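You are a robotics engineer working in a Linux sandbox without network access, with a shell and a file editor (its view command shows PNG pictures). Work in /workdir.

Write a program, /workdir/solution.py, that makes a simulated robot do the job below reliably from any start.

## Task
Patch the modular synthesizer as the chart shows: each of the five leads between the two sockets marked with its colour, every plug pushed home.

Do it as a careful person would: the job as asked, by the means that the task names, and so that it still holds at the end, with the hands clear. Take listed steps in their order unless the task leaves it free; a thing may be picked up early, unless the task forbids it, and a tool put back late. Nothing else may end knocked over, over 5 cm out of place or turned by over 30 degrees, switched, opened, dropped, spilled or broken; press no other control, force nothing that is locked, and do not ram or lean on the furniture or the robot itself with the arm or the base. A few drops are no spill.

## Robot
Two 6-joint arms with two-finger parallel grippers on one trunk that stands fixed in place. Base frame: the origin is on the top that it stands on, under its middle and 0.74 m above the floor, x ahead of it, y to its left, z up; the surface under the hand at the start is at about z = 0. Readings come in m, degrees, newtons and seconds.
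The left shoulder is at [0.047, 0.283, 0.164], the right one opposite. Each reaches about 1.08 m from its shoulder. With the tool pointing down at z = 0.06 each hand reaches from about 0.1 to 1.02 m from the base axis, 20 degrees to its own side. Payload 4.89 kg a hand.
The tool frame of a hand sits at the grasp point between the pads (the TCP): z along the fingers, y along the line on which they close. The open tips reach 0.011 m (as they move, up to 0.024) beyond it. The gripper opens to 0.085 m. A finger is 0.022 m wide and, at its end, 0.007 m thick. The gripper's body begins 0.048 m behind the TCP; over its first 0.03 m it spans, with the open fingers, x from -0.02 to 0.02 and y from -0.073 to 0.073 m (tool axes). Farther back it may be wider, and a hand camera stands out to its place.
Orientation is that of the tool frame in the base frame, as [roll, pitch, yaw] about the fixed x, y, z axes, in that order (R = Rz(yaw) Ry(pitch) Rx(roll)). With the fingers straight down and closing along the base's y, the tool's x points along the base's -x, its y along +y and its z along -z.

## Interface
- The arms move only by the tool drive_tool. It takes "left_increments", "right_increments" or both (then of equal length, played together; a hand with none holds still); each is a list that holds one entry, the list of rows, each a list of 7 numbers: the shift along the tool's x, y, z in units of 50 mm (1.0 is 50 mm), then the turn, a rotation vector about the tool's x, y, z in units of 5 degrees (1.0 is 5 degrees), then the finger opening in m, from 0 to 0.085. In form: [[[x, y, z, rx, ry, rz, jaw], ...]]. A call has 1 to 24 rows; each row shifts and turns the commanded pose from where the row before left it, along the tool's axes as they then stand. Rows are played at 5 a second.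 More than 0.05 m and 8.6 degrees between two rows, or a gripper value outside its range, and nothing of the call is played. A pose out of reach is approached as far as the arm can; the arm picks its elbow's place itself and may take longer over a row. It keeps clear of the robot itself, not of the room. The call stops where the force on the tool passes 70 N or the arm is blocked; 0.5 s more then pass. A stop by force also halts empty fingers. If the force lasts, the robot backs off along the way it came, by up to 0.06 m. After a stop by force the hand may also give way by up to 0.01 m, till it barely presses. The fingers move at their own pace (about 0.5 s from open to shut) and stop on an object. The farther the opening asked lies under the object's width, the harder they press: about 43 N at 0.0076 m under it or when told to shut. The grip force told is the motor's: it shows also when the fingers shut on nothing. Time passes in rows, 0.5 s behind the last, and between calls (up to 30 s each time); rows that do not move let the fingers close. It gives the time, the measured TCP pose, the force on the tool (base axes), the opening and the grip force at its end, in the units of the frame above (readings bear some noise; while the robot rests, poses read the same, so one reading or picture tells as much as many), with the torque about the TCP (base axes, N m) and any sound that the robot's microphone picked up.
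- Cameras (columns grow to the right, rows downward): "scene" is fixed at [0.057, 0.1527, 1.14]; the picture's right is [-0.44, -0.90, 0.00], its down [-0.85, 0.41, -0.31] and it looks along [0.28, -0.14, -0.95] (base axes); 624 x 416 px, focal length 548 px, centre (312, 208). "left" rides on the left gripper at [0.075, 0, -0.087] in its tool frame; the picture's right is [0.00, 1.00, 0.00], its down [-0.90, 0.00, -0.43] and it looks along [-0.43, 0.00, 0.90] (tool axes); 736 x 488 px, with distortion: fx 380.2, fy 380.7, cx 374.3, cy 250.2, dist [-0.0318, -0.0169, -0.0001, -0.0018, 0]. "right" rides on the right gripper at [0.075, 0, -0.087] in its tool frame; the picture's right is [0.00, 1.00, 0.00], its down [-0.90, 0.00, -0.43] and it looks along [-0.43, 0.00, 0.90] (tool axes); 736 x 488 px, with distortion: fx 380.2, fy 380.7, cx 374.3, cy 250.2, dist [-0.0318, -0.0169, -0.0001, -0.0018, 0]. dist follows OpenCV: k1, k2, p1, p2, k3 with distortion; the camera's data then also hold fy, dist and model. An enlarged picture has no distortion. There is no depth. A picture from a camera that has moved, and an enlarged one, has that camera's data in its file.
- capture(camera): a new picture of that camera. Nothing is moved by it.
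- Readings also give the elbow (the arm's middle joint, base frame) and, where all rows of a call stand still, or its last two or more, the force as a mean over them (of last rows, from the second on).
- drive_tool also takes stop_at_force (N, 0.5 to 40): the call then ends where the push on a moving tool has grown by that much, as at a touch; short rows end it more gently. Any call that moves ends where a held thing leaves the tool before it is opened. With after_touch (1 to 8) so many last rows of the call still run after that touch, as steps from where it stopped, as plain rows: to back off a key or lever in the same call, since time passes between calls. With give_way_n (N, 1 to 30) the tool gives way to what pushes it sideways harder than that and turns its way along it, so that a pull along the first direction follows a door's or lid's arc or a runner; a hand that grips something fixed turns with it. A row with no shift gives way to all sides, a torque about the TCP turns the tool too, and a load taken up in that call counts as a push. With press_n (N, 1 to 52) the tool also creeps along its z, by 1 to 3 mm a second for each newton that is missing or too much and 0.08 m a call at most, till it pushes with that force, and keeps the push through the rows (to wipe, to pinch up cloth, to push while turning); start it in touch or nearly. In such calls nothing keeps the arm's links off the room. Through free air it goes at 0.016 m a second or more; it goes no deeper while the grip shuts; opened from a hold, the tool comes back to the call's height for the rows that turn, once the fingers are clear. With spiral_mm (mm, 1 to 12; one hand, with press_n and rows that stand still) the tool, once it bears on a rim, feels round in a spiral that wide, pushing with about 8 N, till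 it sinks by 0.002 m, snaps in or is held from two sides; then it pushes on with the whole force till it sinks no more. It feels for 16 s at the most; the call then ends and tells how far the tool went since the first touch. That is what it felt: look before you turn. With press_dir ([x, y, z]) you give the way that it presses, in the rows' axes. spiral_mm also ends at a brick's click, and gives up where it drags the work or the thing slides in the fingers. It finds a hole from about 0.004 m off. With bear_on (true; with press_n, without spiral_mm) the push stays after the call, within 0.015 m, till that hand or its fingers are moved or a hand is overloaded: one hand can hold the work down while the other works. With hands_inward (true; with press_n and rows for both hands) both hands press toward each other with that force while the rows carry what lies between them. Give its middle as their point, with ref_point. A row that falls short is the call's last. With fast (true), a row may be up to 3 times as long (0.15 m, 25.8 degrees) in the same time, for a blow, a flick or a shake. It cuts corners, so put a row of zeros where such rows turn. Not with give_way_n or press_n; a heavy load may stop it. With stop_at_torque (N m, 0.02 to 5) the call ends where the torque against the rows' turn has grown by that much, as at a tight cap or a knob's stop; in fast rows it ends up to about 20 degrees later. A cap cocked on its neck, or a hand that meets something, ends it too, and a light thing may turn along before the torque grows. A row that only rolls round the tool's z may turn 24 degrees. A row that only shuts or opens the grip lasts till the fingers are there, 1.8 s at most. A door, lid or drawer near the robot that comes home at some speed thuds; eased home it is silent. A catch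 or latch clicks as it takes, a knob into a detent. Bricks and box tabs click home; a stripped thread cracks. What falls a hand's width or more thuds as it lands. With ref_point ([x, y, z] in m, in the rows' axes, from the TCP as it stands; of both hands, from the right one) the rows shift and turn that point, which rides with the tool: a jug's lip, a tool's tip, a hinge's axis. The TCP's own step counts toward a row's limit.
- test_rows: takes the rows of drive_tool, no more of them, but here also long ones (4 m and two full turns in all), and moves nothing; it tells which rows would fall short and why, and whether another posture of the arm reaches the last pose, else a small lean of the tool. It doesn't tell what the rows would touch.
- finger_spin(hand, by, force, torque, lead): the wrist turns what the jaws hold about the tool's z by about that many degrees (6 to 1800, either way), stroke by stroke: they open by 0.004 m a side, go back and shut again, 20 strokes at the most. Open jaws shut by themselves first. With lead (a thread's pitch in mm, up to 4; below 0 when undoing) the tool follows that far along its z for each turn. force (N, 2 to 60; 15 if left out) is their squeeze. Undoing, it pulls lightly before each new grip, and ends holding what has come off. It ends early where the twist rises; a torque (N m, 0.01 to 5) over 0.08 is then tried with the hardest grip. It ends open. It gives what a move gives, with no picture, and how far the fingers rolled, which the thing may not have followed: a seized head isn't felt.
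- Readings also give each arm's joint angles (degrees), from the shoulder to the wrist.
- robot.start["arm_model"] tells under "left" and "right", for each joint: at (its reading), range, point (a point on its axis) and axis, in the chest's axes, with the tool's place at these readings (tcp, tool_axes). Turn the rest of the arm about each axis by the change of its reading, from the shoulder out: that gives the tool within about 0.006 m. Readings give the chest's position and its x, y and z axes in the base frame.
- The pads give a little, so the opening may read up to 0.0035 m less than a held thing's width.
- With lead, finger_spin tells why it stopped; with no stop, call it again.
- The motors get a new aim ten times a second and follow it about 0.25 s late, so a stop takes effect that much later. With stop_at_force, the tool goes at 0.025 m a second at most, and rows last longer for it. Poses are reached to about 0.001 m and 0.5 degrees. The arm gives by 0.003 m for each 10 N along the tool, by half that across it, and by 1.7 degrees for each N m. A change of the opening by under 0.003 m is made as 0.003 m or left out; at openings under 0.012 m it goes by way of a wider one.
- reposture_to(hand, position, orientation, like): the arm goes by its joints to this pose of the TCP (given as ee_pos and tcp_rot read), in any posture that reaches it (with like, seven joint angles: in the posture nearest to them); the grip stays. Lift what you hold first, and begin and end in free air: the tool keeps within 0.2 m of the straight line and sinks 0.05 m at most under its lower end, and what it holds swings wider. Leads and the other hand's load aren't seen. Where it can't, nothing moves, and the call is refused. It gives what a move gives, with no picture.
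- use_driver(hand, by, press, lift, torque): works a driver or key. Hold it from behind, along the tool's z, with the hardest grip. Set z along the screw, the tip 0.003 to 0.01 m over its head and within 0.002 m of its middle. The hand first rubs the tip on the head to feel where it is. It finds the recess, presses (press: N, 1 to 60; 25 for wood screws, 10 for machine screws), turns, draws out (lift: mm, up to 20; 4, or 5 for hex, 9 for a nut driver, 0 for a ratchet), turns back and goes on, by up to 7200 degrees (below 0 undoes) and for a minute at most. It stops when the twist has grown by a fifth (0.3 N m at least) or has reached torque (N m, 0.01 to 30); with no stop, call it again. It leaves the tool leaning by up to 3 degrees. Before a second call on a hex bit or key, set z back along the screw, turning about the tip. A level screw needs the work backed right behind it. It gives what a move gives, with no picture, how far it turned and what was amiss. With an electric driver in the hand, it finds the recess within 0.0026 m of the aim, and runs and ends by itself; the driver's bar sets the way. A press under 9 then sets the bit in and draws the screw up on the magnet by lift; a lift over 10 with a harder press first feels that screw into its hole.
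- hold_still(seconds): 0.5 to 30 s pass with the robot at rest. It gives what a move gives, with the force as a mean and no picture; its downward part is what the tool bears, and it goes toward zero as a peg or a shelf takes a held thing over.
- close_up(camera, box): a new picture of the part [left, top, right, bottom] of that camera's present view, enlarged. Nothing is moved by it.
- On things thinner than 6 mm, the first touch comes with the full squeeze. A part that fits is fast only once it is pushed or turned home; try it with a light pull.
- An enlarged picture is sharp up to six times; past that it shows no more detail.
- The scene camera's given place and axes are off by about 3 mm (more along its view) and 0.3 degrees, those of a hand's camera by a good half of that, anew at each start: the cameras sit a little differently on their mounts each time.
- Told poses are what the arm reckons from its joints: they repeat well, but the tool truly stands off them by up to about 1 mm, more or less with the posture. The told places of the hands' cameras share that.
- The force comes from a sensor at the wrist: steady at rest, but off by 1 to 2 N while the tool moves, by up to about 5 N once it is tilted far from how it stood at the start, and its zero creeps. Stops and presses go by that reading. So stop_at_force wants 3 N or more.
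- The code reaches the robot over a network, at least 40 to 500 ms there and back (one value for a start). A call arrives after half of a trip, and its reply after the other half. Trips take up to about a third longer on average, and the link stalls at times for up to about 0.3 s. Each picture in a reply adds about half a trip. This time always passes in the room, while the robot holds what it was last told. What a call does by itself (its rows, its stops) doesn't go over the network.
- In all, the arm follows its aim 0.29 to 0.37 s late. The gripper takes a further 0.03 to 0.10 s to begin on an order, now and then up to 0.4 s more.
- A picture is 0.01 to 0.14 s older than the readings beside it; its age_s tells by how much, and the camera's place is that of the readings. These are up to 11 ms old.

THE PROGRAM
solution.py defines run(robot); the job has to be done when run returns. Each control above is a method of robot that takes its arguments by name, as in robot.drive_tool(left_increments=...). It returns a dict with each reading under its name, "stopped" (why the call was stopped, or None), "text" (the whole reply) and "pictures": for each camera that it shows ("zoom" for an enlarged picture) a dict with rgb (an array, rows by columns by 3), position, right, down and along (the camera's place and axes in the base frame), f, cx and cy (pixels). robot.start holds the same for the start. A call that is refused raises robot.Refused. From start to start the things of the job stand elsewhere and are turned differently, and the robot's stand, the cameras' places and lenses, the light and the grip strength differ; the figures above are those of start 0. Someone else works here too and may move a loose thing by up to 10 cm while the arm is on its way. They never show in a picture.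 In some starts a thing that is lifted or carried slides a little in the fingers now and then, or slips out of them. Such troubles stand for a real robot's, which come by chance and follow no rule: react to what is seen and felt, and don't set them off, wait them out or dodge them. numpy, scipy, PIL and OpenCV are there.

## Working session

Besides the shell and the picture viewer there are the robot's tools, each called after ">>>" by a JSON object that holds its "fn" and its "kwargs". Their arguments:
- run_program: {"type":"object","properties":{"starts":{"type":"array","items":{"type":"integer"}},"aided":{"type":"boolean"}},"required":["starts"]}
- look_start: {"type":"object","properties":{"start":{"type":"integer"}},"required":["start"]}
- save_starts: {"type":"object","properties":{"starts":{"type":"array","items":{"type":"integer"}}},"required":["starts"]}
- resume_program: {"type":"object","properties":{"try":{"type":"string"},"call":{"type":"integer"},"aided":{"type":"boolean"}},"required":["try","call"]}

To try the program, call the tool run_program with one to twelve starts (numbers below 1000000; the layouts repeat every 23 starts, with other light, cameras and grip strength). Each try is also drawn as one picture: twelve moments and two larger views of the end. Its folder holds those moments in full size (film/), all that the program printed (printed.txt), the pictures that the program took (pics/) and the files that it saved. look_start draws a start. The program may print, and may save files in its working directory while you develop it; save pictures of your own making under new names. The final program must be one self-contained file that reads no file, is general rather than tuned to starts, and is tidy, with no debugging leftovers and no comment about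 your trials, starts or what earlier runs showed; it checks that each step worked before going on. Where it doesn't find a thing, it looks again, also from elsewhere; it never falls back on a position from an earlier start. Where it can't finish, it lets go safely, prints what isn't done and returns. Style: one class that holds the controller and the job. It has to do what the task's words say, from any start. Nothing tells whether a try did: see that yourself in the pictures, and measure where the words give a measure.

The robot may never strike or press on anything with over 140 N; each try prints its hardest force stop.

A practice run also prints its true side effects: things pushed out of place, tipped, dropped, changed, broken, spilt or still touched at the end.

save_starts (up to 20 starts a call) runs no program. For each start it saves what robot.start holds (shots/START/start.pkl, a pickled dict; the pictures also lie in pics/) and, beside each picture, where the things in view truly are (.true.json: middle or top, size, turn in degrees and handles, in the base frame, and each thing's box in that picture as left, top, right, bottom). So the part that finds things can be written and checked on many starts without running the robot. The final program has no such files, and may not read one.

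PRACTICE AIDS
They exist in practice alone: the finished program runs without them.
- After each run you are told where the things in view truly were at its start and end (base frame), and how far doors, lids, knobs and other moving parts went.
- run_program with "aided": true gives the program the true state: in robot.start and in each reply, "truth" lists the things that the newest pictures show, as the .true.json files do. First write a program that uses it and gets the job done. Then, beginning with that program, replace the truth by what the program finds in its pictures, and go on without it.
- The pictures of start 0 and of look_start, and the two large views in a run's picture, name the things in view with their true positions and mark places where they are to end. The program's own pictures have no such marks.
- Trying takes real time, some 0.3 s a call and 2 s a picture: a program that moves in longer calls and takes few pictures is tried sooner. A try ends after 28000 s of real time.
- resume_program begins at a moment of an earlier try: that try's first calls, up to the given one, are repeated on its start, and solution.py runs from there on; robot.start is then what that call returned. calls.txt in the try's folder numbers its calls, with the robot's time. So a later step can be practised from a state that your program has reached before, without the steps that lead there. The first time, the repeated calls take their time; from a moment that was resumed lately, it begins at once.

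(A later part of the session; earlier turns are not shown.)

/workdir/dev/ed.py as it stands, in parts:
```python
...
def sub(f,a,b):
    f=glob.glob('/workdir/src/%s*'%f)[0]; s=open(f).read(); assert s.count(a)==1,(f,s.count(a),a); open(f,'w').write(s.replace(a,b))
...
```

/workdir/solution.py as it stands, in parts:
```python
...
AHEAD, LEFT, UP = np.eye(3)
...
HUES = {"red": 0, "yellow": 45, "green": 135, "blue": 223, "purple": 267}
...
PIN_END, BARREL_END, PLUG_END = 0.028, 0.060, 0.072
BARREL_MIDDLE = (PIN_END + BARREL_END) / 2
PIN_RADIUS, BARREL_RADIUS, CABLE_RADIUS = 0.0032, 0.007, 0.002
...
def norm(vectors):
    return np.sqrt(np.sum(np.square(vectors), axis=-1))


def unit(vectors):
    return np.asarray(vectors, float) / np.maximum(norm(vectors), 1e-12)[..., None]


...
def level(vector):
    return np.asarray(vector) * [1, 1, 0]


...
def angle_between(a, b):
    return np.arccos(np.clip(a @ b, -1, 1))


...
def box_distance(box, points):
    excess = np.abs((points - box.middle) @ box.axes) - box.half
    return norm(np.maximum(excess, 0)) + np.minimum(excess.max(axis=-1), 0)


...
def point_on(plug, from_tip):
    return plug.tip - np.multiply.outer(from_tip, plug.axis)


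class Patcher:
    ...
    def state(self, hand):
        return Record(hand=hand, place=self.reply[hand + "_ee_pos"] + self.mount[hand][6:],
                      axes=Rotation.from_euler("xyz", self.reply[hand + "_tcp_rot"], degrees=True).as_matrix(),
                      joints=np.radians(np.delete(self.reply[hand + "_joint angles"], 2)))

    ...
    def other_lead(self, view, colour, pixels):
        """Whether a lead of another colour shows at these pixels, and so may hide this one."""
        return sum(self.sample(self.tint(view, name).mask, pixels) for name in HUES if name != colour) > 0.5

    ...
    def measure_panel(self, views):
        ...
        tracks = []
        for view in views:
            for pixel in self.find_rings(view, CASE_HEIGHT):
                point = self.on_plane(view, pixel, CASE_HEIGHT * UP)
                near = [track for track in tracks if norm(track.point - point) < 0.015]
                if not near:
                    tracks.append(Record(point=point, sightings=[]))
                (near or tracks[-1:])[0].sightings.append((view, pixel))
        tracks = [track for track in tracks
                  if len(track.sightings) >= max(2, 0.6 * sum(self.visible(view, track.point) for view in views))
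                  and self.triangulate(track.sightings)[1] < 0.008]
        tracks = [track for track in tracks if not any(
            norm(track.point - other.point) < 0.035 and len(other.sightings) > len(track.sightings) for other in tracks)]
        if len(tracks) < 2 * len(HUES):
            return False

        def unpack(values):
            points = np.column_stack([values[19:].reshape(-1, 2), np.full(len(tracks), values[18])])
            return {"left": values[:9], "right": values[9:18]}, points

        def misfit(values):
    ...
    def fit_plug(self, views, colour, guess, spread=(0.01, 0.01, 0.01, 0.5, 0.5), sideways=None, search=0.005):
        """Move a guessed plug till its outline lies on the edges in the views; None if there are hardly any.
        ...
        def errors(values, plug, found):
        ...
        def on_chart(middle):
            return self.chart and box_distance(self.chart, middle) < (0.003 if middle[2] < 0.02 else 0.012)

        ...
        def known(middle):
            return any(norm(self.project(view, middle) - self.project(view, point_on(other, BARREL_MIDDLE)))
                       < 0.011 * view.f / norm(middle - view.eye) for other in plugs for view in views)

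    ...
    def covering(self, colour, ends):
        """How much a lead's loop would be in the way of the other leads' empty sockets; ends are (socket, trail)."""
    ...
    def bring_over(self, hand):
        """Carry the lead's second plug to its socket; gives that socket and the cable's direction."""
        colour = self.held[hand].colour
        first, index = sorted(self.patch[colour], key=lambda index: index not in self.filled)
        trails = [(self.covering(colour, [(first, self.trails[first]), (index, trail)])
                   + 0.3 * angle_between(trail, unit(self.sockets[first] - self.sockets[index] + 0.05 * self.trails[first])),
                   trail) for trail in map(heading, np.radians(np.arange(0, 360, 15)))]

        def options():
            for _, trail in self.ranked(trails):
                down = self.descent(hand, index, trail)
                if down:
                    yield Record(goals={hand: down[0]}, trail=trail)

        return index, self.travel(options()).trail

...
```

```bash
cd /workdir; cat src/7_job.py src/9_run.py; cat dev/e6.py; cat dev/build.py
```

```text
    # ------------------------------------------------------------------ the job

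    def search(self, colour):
        """Look for a loose plug: first where its lead was laid out, then over the whole table."""
        middle = level(self.case.middle)
        spots = [level(self.sockets[index]) + 0.22 * self.trails[index]
                 for index in self.patch[colour] if index in self.filled]
        spots += [middle + shift for shift in (0.3 * LEFT, -0.3 * LEFT, 0.07 * UP + 0.05 * LEFT, 0.07 * UP - 0.05 * LEFT)]
        spots += [middle + [x, sign * y, 0] for x, y in ((-0.17, 0.15), (0.15, 0.3), (0.12, 0.05), (0, 0.5))
                  for sign in (1, -1)]
        for spot in spots:
            hand = self.hand_for(spot)
            self.park(OTHER[hand])
            self.scene()  #D
            self.note_plugs(self.stereo(hand, spot, SIDE[hand] * LEFT, 0.3))
            self.log("SEARCH", spot * 1000, [(p.tip * 1000, p.axis) for p in self.loose[colour]])  #D
            if self.loose[colour]:
                return
            if not self.missing(colour):
                break
        raise RuntimeError(f"no loose {colour} plug was found")

    def choose_pick(self, colour, hands):
        """The best (hand, plug) among the loose plugs of a colour, or None."""
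        choices = []
        for hand, plug in itertools.product(hands, self.loose[colour]):
            other = OTHER[hand]
            option = next(self.grip_options(hand, plug, self.pin_grips(plug), {other: self.parked(other)}), None)
            if not option:
                continue
            cost = option.cost - 3 * SIDE[hand] * plug.tip[1]
            if self.anchor(colour) is None:
                landing = next(self.landings(other, colour, self.curl(colour, plug)), Record(cost=2))
                cost += 2 * landing.cost + 2.5 * SIDE[hand] * plug.tip[1]
            choices.append((cost, hand, plug))
        self.log("choices", [(round(c, 2), h, (p.tip * 1000).round()) for c, h, p in choices])  #D
        return self.ranked(choices)[0][1:] if choices else None

    def look_closely(self, colour):
        """Find a loose plug of the colour and measure it from near by; gives the hand that has looked."""
        if not self.loose[colour]:
            self.search(colour)
        plug = self.loose[colour][0]
        hand, plug = self.choose_pick(colour, HANDS) or (self.hand_for(plug.tip), plug)
        self.park(OTHER[hand])
        for turn, slant in ((0, 0), (1.5, 0.55), (-1.5, 0.55)):
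            views = self.stereo(hand, point_on(plug, BARREL_MIDDLE), spin(UP, turn) @ plug.axis, 0.19, slant)
            self.loose[colour] = []
            self.note_plugs(views)
            if self.loose[colour]:
                return hand
        raise RuntimeError(f"the {colour} plug is no longer where it was seen")

    def fetch(self, colour):
        """Get a plug of the colour into a hand; a lead whose loose plugs are out of reach is moved first."""
        for _ in range(3):
            hand = self.look_closely(colour)
            choice = self.choose_pick(colour, [hand])
            if choice:
                return self.pick(hand, colour, choice[1])
            if self.choose_pick(colour, HANDS):
                continue
            if self.anchor(colour) is not None:
                return self.unplug(next(index for index in self.patch[colour] if index in self.filled))
            self.tug(colour, self.loose[colour][self.random.integers(len(self.loose[colour]))])
        raise RuntimeError(f"no {colour} plug can be gripped")

    def next_lead(self):
        """The lead to go on with: one that is begun, else the one that is the least in the others' way."""
        options = []
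        for colour in HUES:
            if self.unfinished(colour):
                begun = self.anchor(colour) is not None
                costs = [] if begun else [option[0] for curl in (1, -1) for option in self.trail_options(colour, curl)]
                options.append((min(costs, default=2) - 4 * begun + 3 * (self.failures[colour] // 4), colour))
        self.log("order", [(round(c, 2), n) for c, n in options])  #D
        return min(options)[1] if options else None

    def patch_one(self, colour):
        """Bring one plug of a lead into its socket."""
        fast = sorted((index for index in self.patch[colour] if index in self.filled), key=lambda i: i not in self.proud)
        if fast and self.setbacks % 4 == 3:
            self.unplug(fast[0])
        elif fast and fast[0] in self.proud:
            self.press(fast[0])
            return
        else:
            self.fetch(colour)
        for hand in HANDS:
            if self.held[hand] and self.held[hand].by_pin:
                self.hand_over(hand)
        hand = next(hand for hand in HANDS if self.held[hand])
        self.park(OTHER[hand])
        self.insert(hand, *(self.lay_out(hand) if self.anchor(colour) is None else self.bring_over(hand)))

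    def inspect(self):
        """Look the patch over from several sides, and note the plugs that have come out or stand proud."""
        readings = {index: [] for index in self.filled}
        for bearing, index in itertools.product((0.9, 1.5, 0.4, 2.0, 0, 1.2), sorted(readings)):
            if index not in readings or bearing in [seen_from for seen_from, _ in readings[index]]:
                continue
            hand = self.hand_for(self.sockets[index] + 0.02 * LEFT)
            self.park(OTHER[hand])
            poses = []
            for yaw, lean, distance in itertools.product((0, 0.25, -0.25, 0.5), (0.25, 0.1), (0.31, 0.35, 0.39)):
                side = spin(UP, -SIDE[hand] * (bearing + yaw)) @ -AHEAD
                axes = frame(-UP * np.cos(lean) - side * np.sin(lean), side)
                poses.append((abs(yaw) - 2 * lean + 4 * distance,
                              self.sockets[index] - axes @ (CAMERA + distance * unit([-0.3, 0, 0.9])), axes))
            self.travel(self.reachable(hand, poses, JAW_OPEN), {hand: JAW_OPEN})
            view = self.snap(hand)
            rings = self.on_plane(view, self.find_rings(view, self.sockets[0][2]), self.sockets[0])
            for other in sorted(readings):
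                sight = view.eye - self.sockets[other]
                if other != index and (norm(sight) > 0.42 or unit(sight)[2] > 0.93):
                    continue
                proud = self.standing(other, view)
                readings[other].append((bearing, proud))
                heights = [height for _, height in readings[other] if height is not None]
                if proud is None and np.any(norm(rings - self.sockets[other]) < 0.003):
                    self.loose[self.filled.pop(other)] = []
                elif len(heights) > 1 and min(heights[-2:]) > (0.004 if other in self.pressed else 0.002):
                    self.proud[other] = np.median(heights)
                elif proud is None or abs(proud) > 0.002:
                    continue
                del readings[other]
        self.log("INSPECT", list(readings), self.proud, len(self.filled))  #D

    def recover(self):
        """After a setback, get the hands free and clear."""
        for hand in HANDS:
            if self.lost(hand):
                self.loose[self.held[hand].colour], self.held[hand] = [], None
            height = self.state(hand).place[2]
            if height < (0.12 if self.held[hand] else 0.28):
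                self.withdraw(hand, (0.08 if self.held[hand] else 0.3 - height) * UP)
        for hand in sorted(HANDS, key=lambda hand: bool(self.held[hand])):
            if self.held[hand]:
                self.put_down(hand)
            self.park(hand)

    def attempt(self, step, *arguments):
        try:
            step(*arguments)
            return True
        except (RuntimeError, self.robot.Refused) as setback:
            self.log("SETBACK", setback)  #D
            self.scene()  #D
            self.setbacks, self.trouble = self.setbacks + 1, str(setback)
            return False

    def let_go(self, hand):
        """Lower a plug that cannot be laid down as far as it goes, and open the fingers."""
        for _ in range(12):
            lower = self.shifted(self.state(hand), -0.03 * UP)
            free = lower and self.clearance({hand: lower}, roomy=True) >= MARGIN
            if not free or self.play([{hand: lower}], stop_at_force=SNAG):
                break
        self.loose[self.held[hand].colour], self.held[hand] = [], None
        self.set_jaw(hand, 0.04)

    def get_clear(self):
        if not any(self.attempt(self.recover) for _ in range(3)):
            for hand in HANDS:
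                if self.held[hand]:
                    self.attempt(self.let_go, hand)
            any(self.attempt(self.recover) for _ in range(3))

    def work(self):
        for _ in range(ROUNDS):
            colour = self.next_lead()
            if not colour:
                self.attempt(self.inspect)
                colour = self.next_lead()
            if not colour:
                return
            if self.attempt(self.patch_one, colour):
                self.setbacks = 0
            else:
                self.failures[colour] += 1
                self.get_clear()

    def run(self):
        if any(self.attempt(self.survey) for _ in range(3)):
            self.work()
        self.get_clear()
        self.scene()  #D
        undone = [colour for colour in HUES if not self.patch or self.unfinished(colour)]
        if undone:
            print(f"Not patched: {', '.join(undone)} ({self.trouble}).")


def run(robot):
    Patcher(robot).run()
def run(robot):
    import traceback
    p=Patcher(robot); t=_time.time()
    try: p.run()
    except Exception as e: print(repr(e)[:200]); p.log(traceback.format_exc())
    print(len(p.filled))
"""build.py [final] [extra.py]: join src/*.py into solution.py; lines ending in #D are dropped for the final."""
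import sys,glob,re,os
os.chdir('/workdir')
final='final' in sys.argv
text=''.join(open(f).read() for f in sorted(glob.glob('src/*.py')))
if final: text=''.join(l for l in text.splitlines(True) if not l.rstrip().endswith('#D'))
else:
    text+=open('dev/trace.py').read()
    for f in sys.argv[1:]:
        if f.endswith('.py'): text+=open(f).read()
open('solution.py' if 'off' not in sys.argv else 'dev/sol.py','w').write(text)
compile(text,'s','exec')
```

```bash
cd /workdir; python3 dev/build.py off; cat dev/resume.py; grep -n "v088\|INSERT\|pushed" runs/038_start92/log.txt | tail -12 | cut -c1-220; dev/py dev/resume.py 038_start92 88 'p.insert("right",4,p.trails[4])'
```

```text
"""resume.py RUN VIEWNUM 'python code using p' : solution.py that restores the state at that picture; prints the call number"""
import sys,glob,base64,pickle,subprocess,re,zlib
sys.path.insert(0,'/workdir/dev')
run,n,code=sys.argv[1],int(sys.argv[2]),sys.argv[3]
v,keep=pickle.load(open(glob.glob(f'/workdir/runs/{run}/v{n:03d}_*.pkl')[0],'rb'))
s=int(re.search(r'start(\d+)',run).group(1))
start=keep.pop('start',None) or {k:v for k,v in pickle.load(open(f'/workdir/shots/{s}/start.pkl','rb')).items() if k!='pictures'}
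blob=base64.b64encode(zlib.compress(pickle.dumps((start,keep)))).decode()
body='\n'.join('        '+l for l in code.splitlines())
open('/tmp/res.py','w').write(f'''
def run(robot):
    import traceback,base64,zlib
    start,keep=_pickle.loads(zlib.decompress(base64.b64decode("{blob}")))
    p=Patcher(Record(start=start)); p.robot=robot; vars(p).update(keep); _N[0]={n}; _START.update(start)
    try:
{body}
    except Exception as e: print(repr(e)[:200]); p.log(traceback.format_exc())
    print(p.filled)
''')
subprocess.run(['python3','/workdir/dev/build.py','/tmp/res.py'])
caps=[l for l in open(f'/workdir/runs/{run}/calls.txt') if 'capture' in l]
first=int(re.search(r'v(\d+)_',sorted(glob.glob(f'/workdir/runs/{run}/v*.pkl'))[0]).group(1))
print(caps[n-1][:80] if len(caps)>=n else ('rel',caps[n-first][:80]))
440: 971.7 INSERT right red 9 [387.74  58.11  60.72] [0.26 0.97 0.  ]
447: 998.1 pushed 9:0 11:0 15:0 16:3 18:8 20:7 24:7 27:6* 28:10* 28:16* 29:23* 41.800
495:1138.8 INSERT left blue 8 [337.79  58.21  60.72] [0.64 0.77 0.  ]
502:1166.6 pushed 9:0 11:4 12:8 16:6 18:8 19:14 20:20 24:15 26:16 29:16* 30:21* 41.700
560:1288.7 INSERT right blue 7 [387.52 -15.86  60.72] [0. 1. 0.]
567:1315.0 pushed 9:0 11:2 14:3 17:3 18:7 19:9 23:9 25:10 29:8* 30:14* 30:21* 41.500
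619:1482.5 INSERT right yellow 4 [387.28 -89.87  60.72] [-0.34 -0.94  0.  ]
621:1486.9 snap v088_r
639:1567.5 pushed 8:0 10:2 13:2 15:3 17:7 19:9 22:9 24:12 24:19 25:25 R 27:-2 27:6 27:14 28:21 28:26 29:33 R 29:-3 29:8 29:13 29:20 30:28 30:34 32:39 34:41 R 30:-2 30:6 30:14 31:22 31:26 32:36 32:40 35:41 41.800
677:1679.7 pushed 9:0 10:6 10:14 10:22 10:30 13:32 16:32 R 16:-1 19:4 23:3 25:6 27:10 30:9 33:9 R 24:-2 24:6 26:8* 27:15* 28:24* 39.100
727:1800.9 INSERT left yellow 11 [337.97 132.21  60.72] [ 0.26 -0.97  0.  ]
734:1827.0 pushed 9:0 10:4 13:4 16:4 17:8 18:14 19:21 25:15 27:14 30:15* 30:25* 41.800
552 1487.4 s capture
```

>>> {"fn": "resume_program", "kwargs": {"try": "runs/038_start92", "call": 552}}

```text
start 92: the program ran to its end; ended at 1568 s after 48 calls; force stops 0; side effects: none; picture: runs/042_start92/film.png
truly, at the start (base frame, m): red patch lead middle [0.225, 0.267, 0.003]; red patch plug middle [0.186, 0.143, 0.007], turned 26.0 degrees; red patch plug middle [0.233, 0.137, 0.007], turned 161.0 degrees; yellow patch lead middle [0.315, 0.361, 0.003]; yellow patch plug middle [0.268, 0.241, 0.007], turned 8.0 degrees; yellow patch plug middle [0.315, 0.232, 0.007], turned 162.0 degrees; blue patch lead middle [0.193, -0.329, 0.003]; blue patch plug middle [0.123, -0.22, 0.007], turned 12.0 degrees; blue patch plug middle [0.167, -0.202, 0.007], turned -140.0 degrees; green patch lead middle [0.563, 0.398, 0.003]; green patch plug middle [0.488, 0.293, 0.007], turned 104.0 degrees; green patch plug middle [0.531, 0.272, 0.007], turned 121.0 degrees; purple patch lead middle [0.431, -0.383, 0.003]; purple patch plug middle [0.401, -0.257, 0.007], turned -20.0 degrees; purple patch plug middle [0.449, -0.255, 0.007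], turned -14.0 degrees; patch chart middle [0.625, -0.023, 0.133], turned -90.0 degrees
truly, at the end (base frame, m): red patch lead middle [0.44, 0.136, 0.122]; red patch plug middle [0.387, 0.133, 0.066], turned -108.0 degrees; red patch plug middle [0.387, 0.059, 0.066], turned -2.0 degrees; yellow patch lead middle [0.324, -0.19, 0.071]; yellow patch plug middle [0.407, -0.319, 0.007], turned -135.0 degrees; yellow patch plug middle [0.387, -0.089, 0.066], turned 61.0 degrees; blue patch lead middle [0.409, 0.062, 0.134]; blue patch plug middle [0.337, 0.059, 0.066], turned -135.0 degrees; blue patch plug middle [0.387, -0.015, 0.066], turned -128.0 degrees; green patch lead middle [0.368, -0.089, 0.141]; green patch plug middle [0.287, -0.015, 0.066], turned 3.0 degrees; green patch plug middle [0.387, -0.163, 0.066], turned 141.0 degrees; purple patch lead middle [0.376, -0.176, 0.096]; purple patch plug middle [0.337, -0.163, 0.066], turned 89.0 degrees; purple patch plug middle [0.337, -0.089, 0.066], turned 2.0 degrees; patch chart middle [0.625, -0.023, 0.133], turned -90.0 degrees
{0: 'purple', 3: 'purple', 1: 'green', 5: 'green', 12: 'red', 9: 'red', 8: 'blue', 7: 'blue', 4: 'yellow'}
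```

```bash
cd /workdir; ls runs | tail -3; cut -c1-200 runs/042_start92/log.txt | grep -v "  at "
```

```text
040_start94
041_start94
042_start92
1486.9 INSERT right yellow 4 [387.28 -89.87  60.72] [-0.34 -0.94  0.  ]
1489.1 snap v089_r
1489.1 hold [(0.87, 12, 6, array([ 0.1, -0.2,  0.9])), (0.87, 12, 6, array([-0.2, -0.1,  1.4])), (0.87, 12, 6, array([ 0.4, -0.2,  0.5]))]
1491.4 probe 1.300 0.000
1495.3    slide [-0.02  0.27 -7.73] [-0.2  0.8  3.6]
1506.0 pushed 8:0 9:3 13:1 15:4 17:7 19:8 22:9 24:13 24:18 41.800
1509.5   jaw right 0.019 0.019 0.000 [-0.2  0.5  0.2]
1513.2   jaw right 0.000 0.013 41.800 [ 0.7  0.6 -0.5]
1517.9 snap v090_r
1517.9 hold [(0.88, 13, 6, array([-0.4, -0. , -0.7])), (0.88, 14, 6, array([-0.6, -0. , -0.3])), (0.88, 13, 6, array([-0.1, -0. , -1.1]))]
1520.2 probe 1.300 0.000
1524.1    slide [-0.3   0.12 -8.17] [-0.3  0.4  4.3]
1528.7 STOP stopped in row 11 (right hand): the force on the tool changed by as much as was asked; the commanded pose now lies on the row's line, as far along as the tool got
1528.7 SWEEP 0.014 [-0.4  0.8 -0.1]
1532.2 snap v091_r
1532.2 hold [(0.82, 13, 6, array([ 0.3,  0.1, -0.3])), (0.76, 12, 6, array([0. , 0. , 0.1])), (0.82, 13, 6, array([ 0.5,  0. , -0.6]))]
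1534.4 probe 1.300 0.000
1538.5    slide [-0.29 -0.01 -7.67] [-0.8 -0.3  3.4]
1551.9 pushed 8:0 9:3 12:4 15:4 17:7 20:8 23:8 26:9 28:10* 28:19* 28:25* 41.700
1555.0   jaw right 0.028 0.028 0.100 [-1.1  0.1 -0.6]
1557.7 snap v092_r
1557.7 standing 4 (1.0, 26, 6, array([-0.32,  0.19,  0.27]))
```

```bash
cd /workdir; dev/py dev/resume.py 030_start70 52 'p.snapped=False; p.pressed=set(); p.insert("right",0,p.trails[0])'
```

```text
277 585.0 s capture
```

>>> {"fn": "resume_program", "kwargs": {"try": "runs/030_start70", "call": 277}}

```text
start 70: the program ran to its end; ended at 682 s after 67 calls; force stops 0; side effects: none; picture: runs/043_start70/film.png
truly, at the start (base frame, m): red patch lead middle [0.089, 0.234, 0.003]; red patch plug middle [0.131, 0.112, 0.007], turned 63.0 degrees; red patch plug middle [0.173, 0.135, 0.007], turned -162.0 degrees; yellow patch lead middle [0.446, 0.399, 0.006]; yellow patch plug middle [0.364, 0.302, 0.007], turned -25.0 degrees; yellow patch plug middle [0.403, 0.274, 0.007], turned -46.0 degrees; blue patch lead middle [0.241, -0.35, 0.003]; blue patch plug middle [0.187, -0.232, 0.007], turned 4.0 degrees; blue patch plug middle [0.233, -0.22, 0.007], turned -148.0 degrees; green patch lead middle [0.479, 0.393, 0.005]; green patch plug middle [0.512, 0.267, 0.007], turned -157.0 degrees; green patch plug middle [0.563, 0.292, 0.007], turned -152.0 degrees; purple patch lead middle [0.449, -0.444, 0.003]; purple patch plug middle [0.359, -0.35, 0.007], turned 11.0 degrees; purple patch plug middle [0.399, -0.324, 0.007], turned 16.0 degrees; patch chart middle [0.624, -0.019, 0.133], turned -92.0 degrees
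truly, at the end (base frame, m): red patch lead middle [0.089, 0.234, 0.003]; yellow patch lead middle [0.533, 0.244, 0.005]; yellow patch plug middle [0.444, 0.325, 0.007], turned -140.0 degrees; yellow patch plug middle [0.414, 0.289, 0.007], turned -109.0 degrees; blue patch lead middle [0.241, -0.35, 0.003]; blue patch plug middle [0.187, -0.232, 0.007], turned 4.0 degrees; blue patch plug middle [0.233, -0.22, 0.007], turned -148.0 degrees; green patch lead middle [0.469, -0.203, 0.075]; green patch plug middle [0.387, -0.163, 0.066], turned 124.0 degrees; green patch plug middle [0.551, -0.348, 0.008], turned 75.0 degrees; purple patch lead middle [0.371, -0.153, 0.087]; purple patch plug middle [0.337, -0.089, 0.066], turned -88.0 degrees; purple patch plug middle [0.337, -0.163, 0.066], turned -132.0 degrees; patch chart middle [0.624, -0.02, 0.133], turned -92.0 degrees
{2: 'purple', 3: 'purple', 0: 'green'}
```

```bash
cd /workdir; cut -c1-200 runs/043_start70/log.txt | grep -v "  at "; python3 dev/build.py final; awk 'length>120 {print FILENAME": "FNR": "length}' solution.py | wc -l; for f in src/*.py; do grep -nv '#D$' $f | awk -v f=$f -F: '{l=$0; sub(/^[0-9]+:/,"",l); if (length(l)>120) print f":"$0}'; done
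```

```text
 584.9 INSERT right green 0 [ 386.83 -163.83   60.28] [ 0.64 -0.77  0.  ]
 586.5 snap v053_r
 586.5 hold [(0.89, 16, 6, array([ 0.3, -0.2,  0.1])), (0.83, 14, 6, array([ 0. , -0. ,  0.5])), (0.85, 16, 6, array([ 0.5, -0.2, -0.3]))]
 588.3 probe 1.300 0.000
 592.0    slide [-0.06  0.71 -8.59] [0.9 1.5 1. ]
 603.5 pushed 9:0 10:4 13:5 16:5 17:9 18:14 19:19 23:16 25:18 25:24 26:31 41.300
 606.4   jaw right 0.019 0.020 0.100 [ 1.3 -0.7  0.4]
 609.4   jaw right 0.000 0.014 42.100 [1.7 0.5 0.5]
 613.7 snap v054_r
 613.7 hold [(0.82, 13, 6, array([ 0.3, -0.1,  1.3])), (0.88, 14, 6, array([0. , 0. , 1.7])), (0.8, 15, 6, array([ 0.6, -0. ,  0.7]))]
 615.3 probe 1.300 0.000
 617.9 STOP stopped in row 3 (right hand): the force on the tool changed by as much as was asked; the commanded pose now lies on the row's line, as far along as the tool got
 617.9    slide [-0.25 -0.16  4.36] [ 0.4 -0.2  2.9]
 618.9    slide [-0.25 -0.06  3.56] [ 0.3 -0.2  3.7]
 619.8    slide [-0.08  0.05  3.27] [-0.4 -0.5  7.5]
 620.8    slide [0.12 0.55 1.87] [-0.2 -0.4  8.6]
 621.7    slide [-0.35  0.01  0.87] [-1.5 -1.1 10.4]
 622.8    slide [-0.29  0.02  0.87] [-1.2  0.1 14.6]
 625.5 probe 3.300 0.000
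 628.3 STOP stopped in row 4 (right hand): the force on the tool changed by as much as was asked; the commanded pose now lies on the row's line, as far along as the tool got
 628.3    slide [-0.16 -0.25  0.86] [0.5 0.5 0.8]
 629.2    slide [-0.16 -0.25  0.86] [-0.3 -0.2  2.9]
 630.1    slide [-0.17 -0.31  0.87] [-1.3 -0.9  8.2]
 631.1    slide [-0.18 -0.37  0.88] [-1.9 -1.4 10.9]
 632.0    slide [-0.13 -0.26  0.88] [-1.4 -0.2 15.6]
 634.8 probe -0.700 0.000
 638.4    slide [-0.03  0.15 -8.09] [0.7 2.7 1.7]
 646.6 SWEEP 0.014 [ 0.1 -0.4 -0.6]
 649.9 snap v055_r
 649.9 hold [(0.82, 13, 6, array([-0. , -0.3, -0.2])), (0.82, 13, 6, array([ 0.2, -0.3, -0.6]))]
 651.7 probe 1.300 0.000
 655.4    slide [-0.11  0.92 -8.67] [0.3 0.3 3.1]
 666.8 pushed 9:0 10:4 14:3 16:2 17:8 18:14 19:20 24:14 27:13 29:17* 29:25* 42.200
 669.6   jaw right 0.028 0.028 0.000 [ 1.  -0.6 -0.1]
 672.1 snap v056_r
 672.1 standing 0 (1.0, 20, 1, array([0.26, 0.07, 0.18]))
21
src/0_head.py:40:BARREL_HOLD = Record(by_pin=False, tip=np.array([0.0139, 0.0, 0.0641]), axis=np.array([np.sin(0.26), 0.0, np.cos(0.26)]))
src/0_head.py:47:                           (0.3, -1.5), (-2.7, 0), (4.3, 1.5), (4.3, -1.5), (9.3, 0), (-4.7, 0), (6.3, 1.5), (6.3, -1.5),
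src/3_motion.py:30:        """The gaps of arms in these states to each other, themselves and the room; if roomy, for cables and plugs too."""
src/4_pictures.py:143:            norm(track.point - other.point) < 0.035 and len(other.sightings) > len(track.sightings) for other in tracks)]
src/4_pictures.py:280:        clear = ~(self.other_lead(view, colour, borders + 1.5 * normals) | self.other_lead(view, colour, borders + 3 * normals))
src/4_pictures.py:317:                slope = np.column_stack([(errors(values + step, plug, found) - error) / 1e-5 for step in 1e-5 * np.eye(7)])
src/4_pictures.py:321:        close = np.split(np.abs(errors(values, plug, found)) < 1.5, np.cumsum([len(edge.points) for edge in found])[:-1])
src/4_pictures.py:330:        """Stretches of cable that lie straight and alone on the table in two views, each as a pin that would lie there."""
src/4_pictures.py:342:                stretches.append(Record(tip=level(middle) + 0.0125 * directions[0] + BARREL_RADIUS * UP, axis=directions[0]))
src/4_pictures.py:396:            plug = not known(middle) and self.fit_plug(views, colour, Record(tip=middle + axis * BARREL_MIDDLE, axis=axis))
src/4_pictures.py:401:                if (plug.match > 0.4 and score > max(reverse + 0.15, 0.8) and score + plug.match > 1.7 and plug.support > 5
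src/6_hands.py:60:        """Go down to a grip, for a lying thing till the fingertips touch, and close the fingers; gives the state there."""
src/6_hands.py:239:                              (0.004, 0.0005, 0.001, 0.01, 0.03), state.axes[:, 1]) for back in (0, -0.007, 0.007, -0.014)]
src/6_hands.py:277:        others = [point_on(plug, np.linspace(0, 0.22, 23)) for name in HUES if name != colour for plug in self.loose[name]]
src/6_hands.py:278:        limits = [box_distance(self.case, spot) - 0.08, box_distance(self.chart, spot) - 0.09, self.wall - 0.12 - spot[0],
src/6_hands.py:301:        """Options for bringing a hanging lead to one of its sockets so that its other plug comes to lie on free table."""
src/6_hands.py:330:                   + 0.3 * angle_between(trail, unit(self.sockets[first] - self.sockets[index] + 0.05 * self.trails[first])),
src/6_hands.py:484:                              (0.004, 0.0006, 0.0006, 0.015, 0.015), search=0.003) for rise in np.arange(0, PIN_END, 0.006)]
src/6_hands.py:535:        for x, y, steeper in itertools.product(np.arange(0.25, 0.56, 0.03), np.arange(-0.45, 0.46, 0.03), (0, 0.3, 0.6)):
src/7_job.py:8:        spots += [middle + shift for shift in (0.3 * LEFT, -0.3 * LEFT, 0.07 * UP + 0.05 * LEFT, 0.07 * UP - 0.05 * LEFT)]
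src/7_job.py:81:        fast = sorted((index for index in self.patch[colour] if index in self.filled), key=lambda i: i not in self.proud)
```

```bash
cd /workdir; cat dev/ed.py; cat > /tmp/t1.py <<'EOF'
from ed import *
sub('0','''BARREL_HOLD = Record(by_pin=False, tip=np.array([0.0139, 0.0, 0.0641]), axis=np.array([np.sin(0.26), 0.0, np.cos(0.26)]))''',
'''BARREL_HOLD = Record(by_pin=False, tip=np.array([0.0139, 0.0, 0.0641]),
                     axis=np.array([np.sin(0.26), 0.0, np.cos(0.26)]))''')
sub('0','''                           (0.3, -1.5), (-2.7, 0), (4.3, 1.5), (4.3, -1.5), (9.3, 0), (-4.7, 0), (6.3, 1.5), (6.3, -1.5),
                           (11.3, 0), (-1.7, 1.5), (-1.7, -1.5), (-6.7, 0), (13.3, 0)])''',
'''                           (0.3, -1.5), (-2.7, 0), (4.3, 1.5), (4.3, -1.5), (9.3, 0), (-4.7, 0), (6.3, 1.5),
                           (6.3, -1.5), (11.3, 0), (-1.7, 1.5), (-1.7, -1.5), (-6.7, 0), (13.3, 0)])''')
sub('3','"""The gaps of arms in these states to each other, themselves and the room; if roomy, for cables and plugs too."""',
'"""The gaps of arms in these states to each other, themselves and the room; if roomy, also to the cables."""')
sub('4','''        tracks = [track for track in tracks if not any(
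            norm(track.point - other.point) < 0.035 and len(other.sightings) > len(track.sightings) for other in tracks)]''',
'''        tracks = [track for track in tracks
                  if not any(norm(track.point - other.point) < 0.035 and len(other.sightings) > len(track.sightings)
                             for other in tracks)]''')
sub('4','''        clear = ~(self.other_lead(view, colour, borders + 1.5 * normals) | self.other_lead(view, colour, borders + 3 * normals))''',
'''        clear = ~np.any([self.other_lead(view, colour, borders + out * normals) for out in (1.5, 3)], axis=0)''')
sub('4','''                slope = np.column_stack([(errors(values + step, plug, found) - error) / 1e-5 for step in 1e-5 * np.eye(7)])''',
'''                slope = np.array([errors(values + step, plug, found) - error for step in 1e-5 * np.eye(7)]).T / 1e-5''')
sub('4','''        close = np.split(np.abs(errors(values, plug, found)) < 1.5, np.cumsum([len(edge.points) for edge in found])[:-1])''',
'''        counts = np.cumsum([len(edge.points) for edge in found])
        close = np.split(np.abs(errors(values, plug, found)) < 1.5, counts[:-1])''')
sub('4','"""Stretches of cable that lie straight and alone on the table in two views, each as a pin that would lie there."""',
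'"""Stretches of cable that lie straight and alone on the table, each given as a pin that would lie there."""')
sub('4','''                stretches.append(Record(tip=level(middle) + 0.0125 * directions[0] + BARREL_RADIUS * UP, axis=directions[0]))''',
'''                axis = directions[0]
                stretches.append(Record(tip=level(middle) + 0.0125 * axis + BARREL_RADIUS * UP, axis=axis))''')
sub('4','''            plug = not known(middle) and self.fit_plug(views, colour, Record(tip=middle + axis * BARREL_MIDDLE, axis=axis))''',
'''            guess = Record(tip=middle + axis * BARREL_MIDDLE, axis=axis)
            plug = not known(middle) and self.fit_plug(views, colour, guess)''')
sub('4','''                if (plug.match > 0.4 and score > max(reverse + 0.15, 0.8) and score + plug.match > 1.7 and plug.support > 5
                        and middle[2] > 0 and not on_chart(middle) and not known(middle)):''',
'''                if (plug.match > 0.4 and score > max(reverse + 0.15, 0.8) and score + plug.match > 1.7
                        and plug.support > 5 and middle[2] > 0 and not on_chart(middle) and not known(middle)):''')
sub('6','"""Go down to a grip, for a lying thing till the fingertips touch, and close the fingers; gives the state there."""',
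'"""Go down to a grip, for a lying thing till the fingertips touch, and close; gives the state there."""')
sub('6','''                              (0.004, 0.0005, 0.001, 0.01, 0.03), state.axes[:, 1]) for back in (0, -0.007, 0.007, -0.014)]''',
'''                              (0.004, 0.0005, 0.001, 0.01, 0.03), state.axes[:, 1])
                for back in (0, -0.007, 0.007, -0.014)]''')
sub('6','''        others = [point_on(plug, np.linspace(0, 0.22, 23)) for name in HUES if name != colour for plug in self.loose[name]]
        limits = [box_distance(self.case, spot) - 0.08, box_distance(self.chart, spot) - 0.09, self.wall - 0.12 - spot[0],
                  norm(spot) - 0.26, 0.45 - abs(spot[1]),''',
'''        others = [point_on(plug, np.linspace(0, 0.22, 23))
                  for name in HUES if name != colour for plug in self.loose[name]]
        limits = [box_distance(self.case, spot) - 0.08, box_distance(self.chart, spot) - 0.09,
                  self.wall - 0.12 - spot[0], norm(spot) - 0.26, 0.45 - abs(spot[1]),''')
sub('6','"""Options for bringing a hanging lead to one of its sockets so that its other plug comes to lie on free table."""',
'"""Options for bringing a hanging lead to a socket so that its other plug comes to lie on free table."""')
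sub('6','''        trails = [(self.covering(colour, [(first, self.trails[first]), (index, trail)])
                   + 0.3 * angle_between(trail, unit(self.sockets[first] - self.sockets[index] + 0.05 * self.trails[first])),
                   trail) for trail in map(heading, np.radians(np.arange(0, 360, 15)))]''',
'''        natural = unit(self.sockets[first] - self.sockets[index] + 0.05 * self.trails[first])
        trails = [(self.covering(colour, [(first, self.trails[first]), (index, trail)])
                   + 0.3 * angle_between(trail, natural), trail)
                  for trail in map(heading, np.radians(np.arange(0, 360, 15)))]''')
sub('6','''                              (0.004, 0.0006, 0.0006, 0.015, 0.015), search=0.003) for rise in np.arange(0, PIN_END, 0.006)]''',
'''                              (0.004, 0.0006, 0.0006, 0.015, 0.015), search=0.003)
                for rise in np.arange(0, PIN_END, 0.006)]''')
sub('6','''        for x, y, steeper in itertools.product(np.arange(0.25, 0.56, 0.03), np.arange(-0.45, 0.46, 0.03), (0, 0.3, 0.6)):''',
'''        for x, y, steeper in itertools.product(np.arange(0.25, 0.56, 0.03), np.arange(-0.45, 0.46, 0.03),
                                               (0, 0.3, 0.6)):''')
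sub('7','''        spots += [middle + shift for shift in (0.3 * LEFT, -0.3 * LEFT, 0.07 * UP + 0.05 * LEFT, 0.07 * UP - 0.05 * LEFT)]
        spots += [middle + [x, sign * y, 0] for x, y in ((-0.17, 0.15), (0.15, 0.3), (0.12, 0.05), (0, 0.5))
                  for sign in (1, -1)]''',
'''        around = ((0, 0.3, 0), (0, 0.05, 0.07), (-0.17, 0.15, 0), (0.15, 0.3, 0), (0.12, 0.05, 0), (0, 0.5, 0))
        spots += [middle + [x, sign * y, z] for x, y, z in around for sign in (1, -1)]''')
sub('7','''        fast = sorted((index for index in self.patch[colour] if index in self.filled), key=lambda i: i not in self.proud)
''','''        fast = [index for index in self.patch[colour] if index in self.filled]
        fast.sort(key=lambda index: index not in self.proud)
''')
EOF
dev/py /tmp/t1.py; python3 dev/build.py final; awk 'length>120' solution.py | wc -l; python3 - <<'EOF'
import ast,re,collections
src=open('/workdir/solution.py').read()
t=ast.parse(src)
names=collections.Counter(re.findall(r'[A-Za-z_][A-Za-z_0-9]*',src))
print('once:',[n for n in [x.id for x in ast.walk(t) if isinstance(x,ast.Name) and isinstance(x.ctx,ast.Store)]+[x.name for x in ast.walk(t) if isinstance(x,ast.FunctionDef)] if names[n]<2])
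# unused locals
for f in ast.walk(t):
    if isinstance(f,ast.FunctionDef):
        st={x.id for x in ast.walk(f) if isinstance(x,ast.Name) and isinstance(x.ctx,ast.Store)}|{a.arg for a in f.args.args}
        ld={x.id for x in ast.walk(f) if isinstance(x,ast.Name) and isinstance(x.ctx,ast.Load)}
        u=st-ld-{'_','self'}
        if u: print(f.name,u)
EOF
```

```text
import re,glob
def sub(f,a,b):
    f=glob.glob('/workdir/src/%s*'%f)[0]; s=open(f).read(); assert s.count(a)==1,(f,s.count(a),a); open(f,'w').write(s.replace(a,b))
def method(name,text):
    """replace (or with empty text delete) a method wherever it is"""
    for f in sorted(glob.glob('/workdir/src/*.py')):
        s=open(f).read()
        m=re.search(r'(    @staticmethod\n)?    def %s\(.*?\n\n(?=    def |    @|    # ---|\Z)'%name,s,re.S)
        if m:
            open(f,'w').write(s[:m.start()]+(text.strip('\n')+'\n\n' if text else '')+s[m.end():]); return
    raise KeyError(name)
0
once: ['__init__']
```

```bash
cd /workdir; cp -r src dev/src_044; python3 dev/build.py off; python3 dev/build.py dev/e6.py; cat dev/trace.py | head -40; du -sh runs; df -h /workdir | tail -1; cat > dev/mon.sh <<'EOF'
#!/bin/bash
while true; do echo "$(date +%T) $(free -m | awk '/Mem/{print $3,$7}') $(cat /sys/fs/cgroup/memory.current 2>/dev/null) $(ps -eo rss,comm | awk '/python/{printf "%d ",$1/1024}')"; sleep 30; done
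EOF
chmod +x dev/mon.sh; nohup setsid dev/mon.sh > /tmp/mon.log 2>&1 &
sleep 1; cat /tmp/mon.log; cat /sys/fs/cgroup/memory.max /sys/fs/cgroup/memory.events 2>/dev/null
```

```text
# ---- development only
import re as _re, pickle as _pickle, time as _time
np.set_printoptions(precision=2, suppress=True, linewidth=200)
_LOG = None
def _log(self, *a):
    global _LOG
    if _LOG is None: _LOG = open('log.txt', 'w')
    _LOG.write('%6.1f ' % self.reply['time_s'] + _re.sub(r'np\.float\d+\((-?\d+\.?\d{0,2})\d*\)', r'\1', ' '.join('%.3f' % v if isinstance(v, (float, np.floating)) else str(v) for v in a)).replace('\n ', ' ') + '\n'); _LOG.flush()
Patcher.log = _log
Patcher.dump = lambda self, view: None
_N = [0]
_START = {}
def _dump(self, view):
    if getattr(self, 'offline', False) or not hasattr(self.robot, 'capture'): return
    _N[0] += 1
    name = 'v%03d_%s' % (_N[0], view.hand[0])
    img = np.clip(view.rgb, 0, 255).astype(np.uint8)
    cv2.imwrite(name + '.jpg', img[..., ::-1], [cv2.IMWRITE_JPEG_QUALITY, 95, cv2.IMWRITE_JPEG_SAMPLING_FACTOR, cv2.IMWRITE_JPEG_SAMPLING_FACTOR_444])
    keep = {k: v for k, v in vars(self).items() if k not in ('robot', 'shapes', 'loose', 'reply', 'arms', 'random')}
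    keep['reply'] = {k: v for k, v in self.reply.items() if k not in ('pictures', 'arm_model')}
    if not _START: _START.update({k: v for k, v in self.robot.start.items() if k != 'pictures'})
    keep['start'] = _START
    keep['loose'] = {c: [Record(tip=p.tip, axis=p.axis) for p in ps] for c, ps in self.loose.items()}
    _pickle.dump((Record(**{k: v for k, v in vars(view).items() if k not in ('rgb', 'tints')}), keep), open(name + '.pkl', 'wb'))
    view.name = name
    self.log('snap', name)
Patcher.dump = _dump
def _scene(self):
    if not SCENES: return
    p = self.robot.close_up(camera='scene', box=[130, 60, 490, 400])['pictures']['zoom']
    cv2.imwrite('s%04d.jpg' % self.reply['time_s'], p['rgb'][..., ::-1])
Patcher.scene = _scene
SCENES = True
7.0G	runs
/dev/vda        252G  9.0G   73G  12% /
nohup: failed to run command 'setsid': No such file or directory
```

```bash
cd /workdir; python3 - <<'EOF'
import subprocess
subprocess.Popen(['bash','dev/mon.sh'],stdout=open('/tmp/mon.log','w'),stderr=subprocess.STDOUT,start_new_session=True)
EOF
sleep 2; cat /tmp/mon.log; free -m; dmesg 2>/dev/null | tail -5
```

```text
11:19:49 383 3600  27 
               total        used        free      shared  buff/cache   available
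Mem:            3984         384        3603          13         241        3600
Swap:              0           0           0
```

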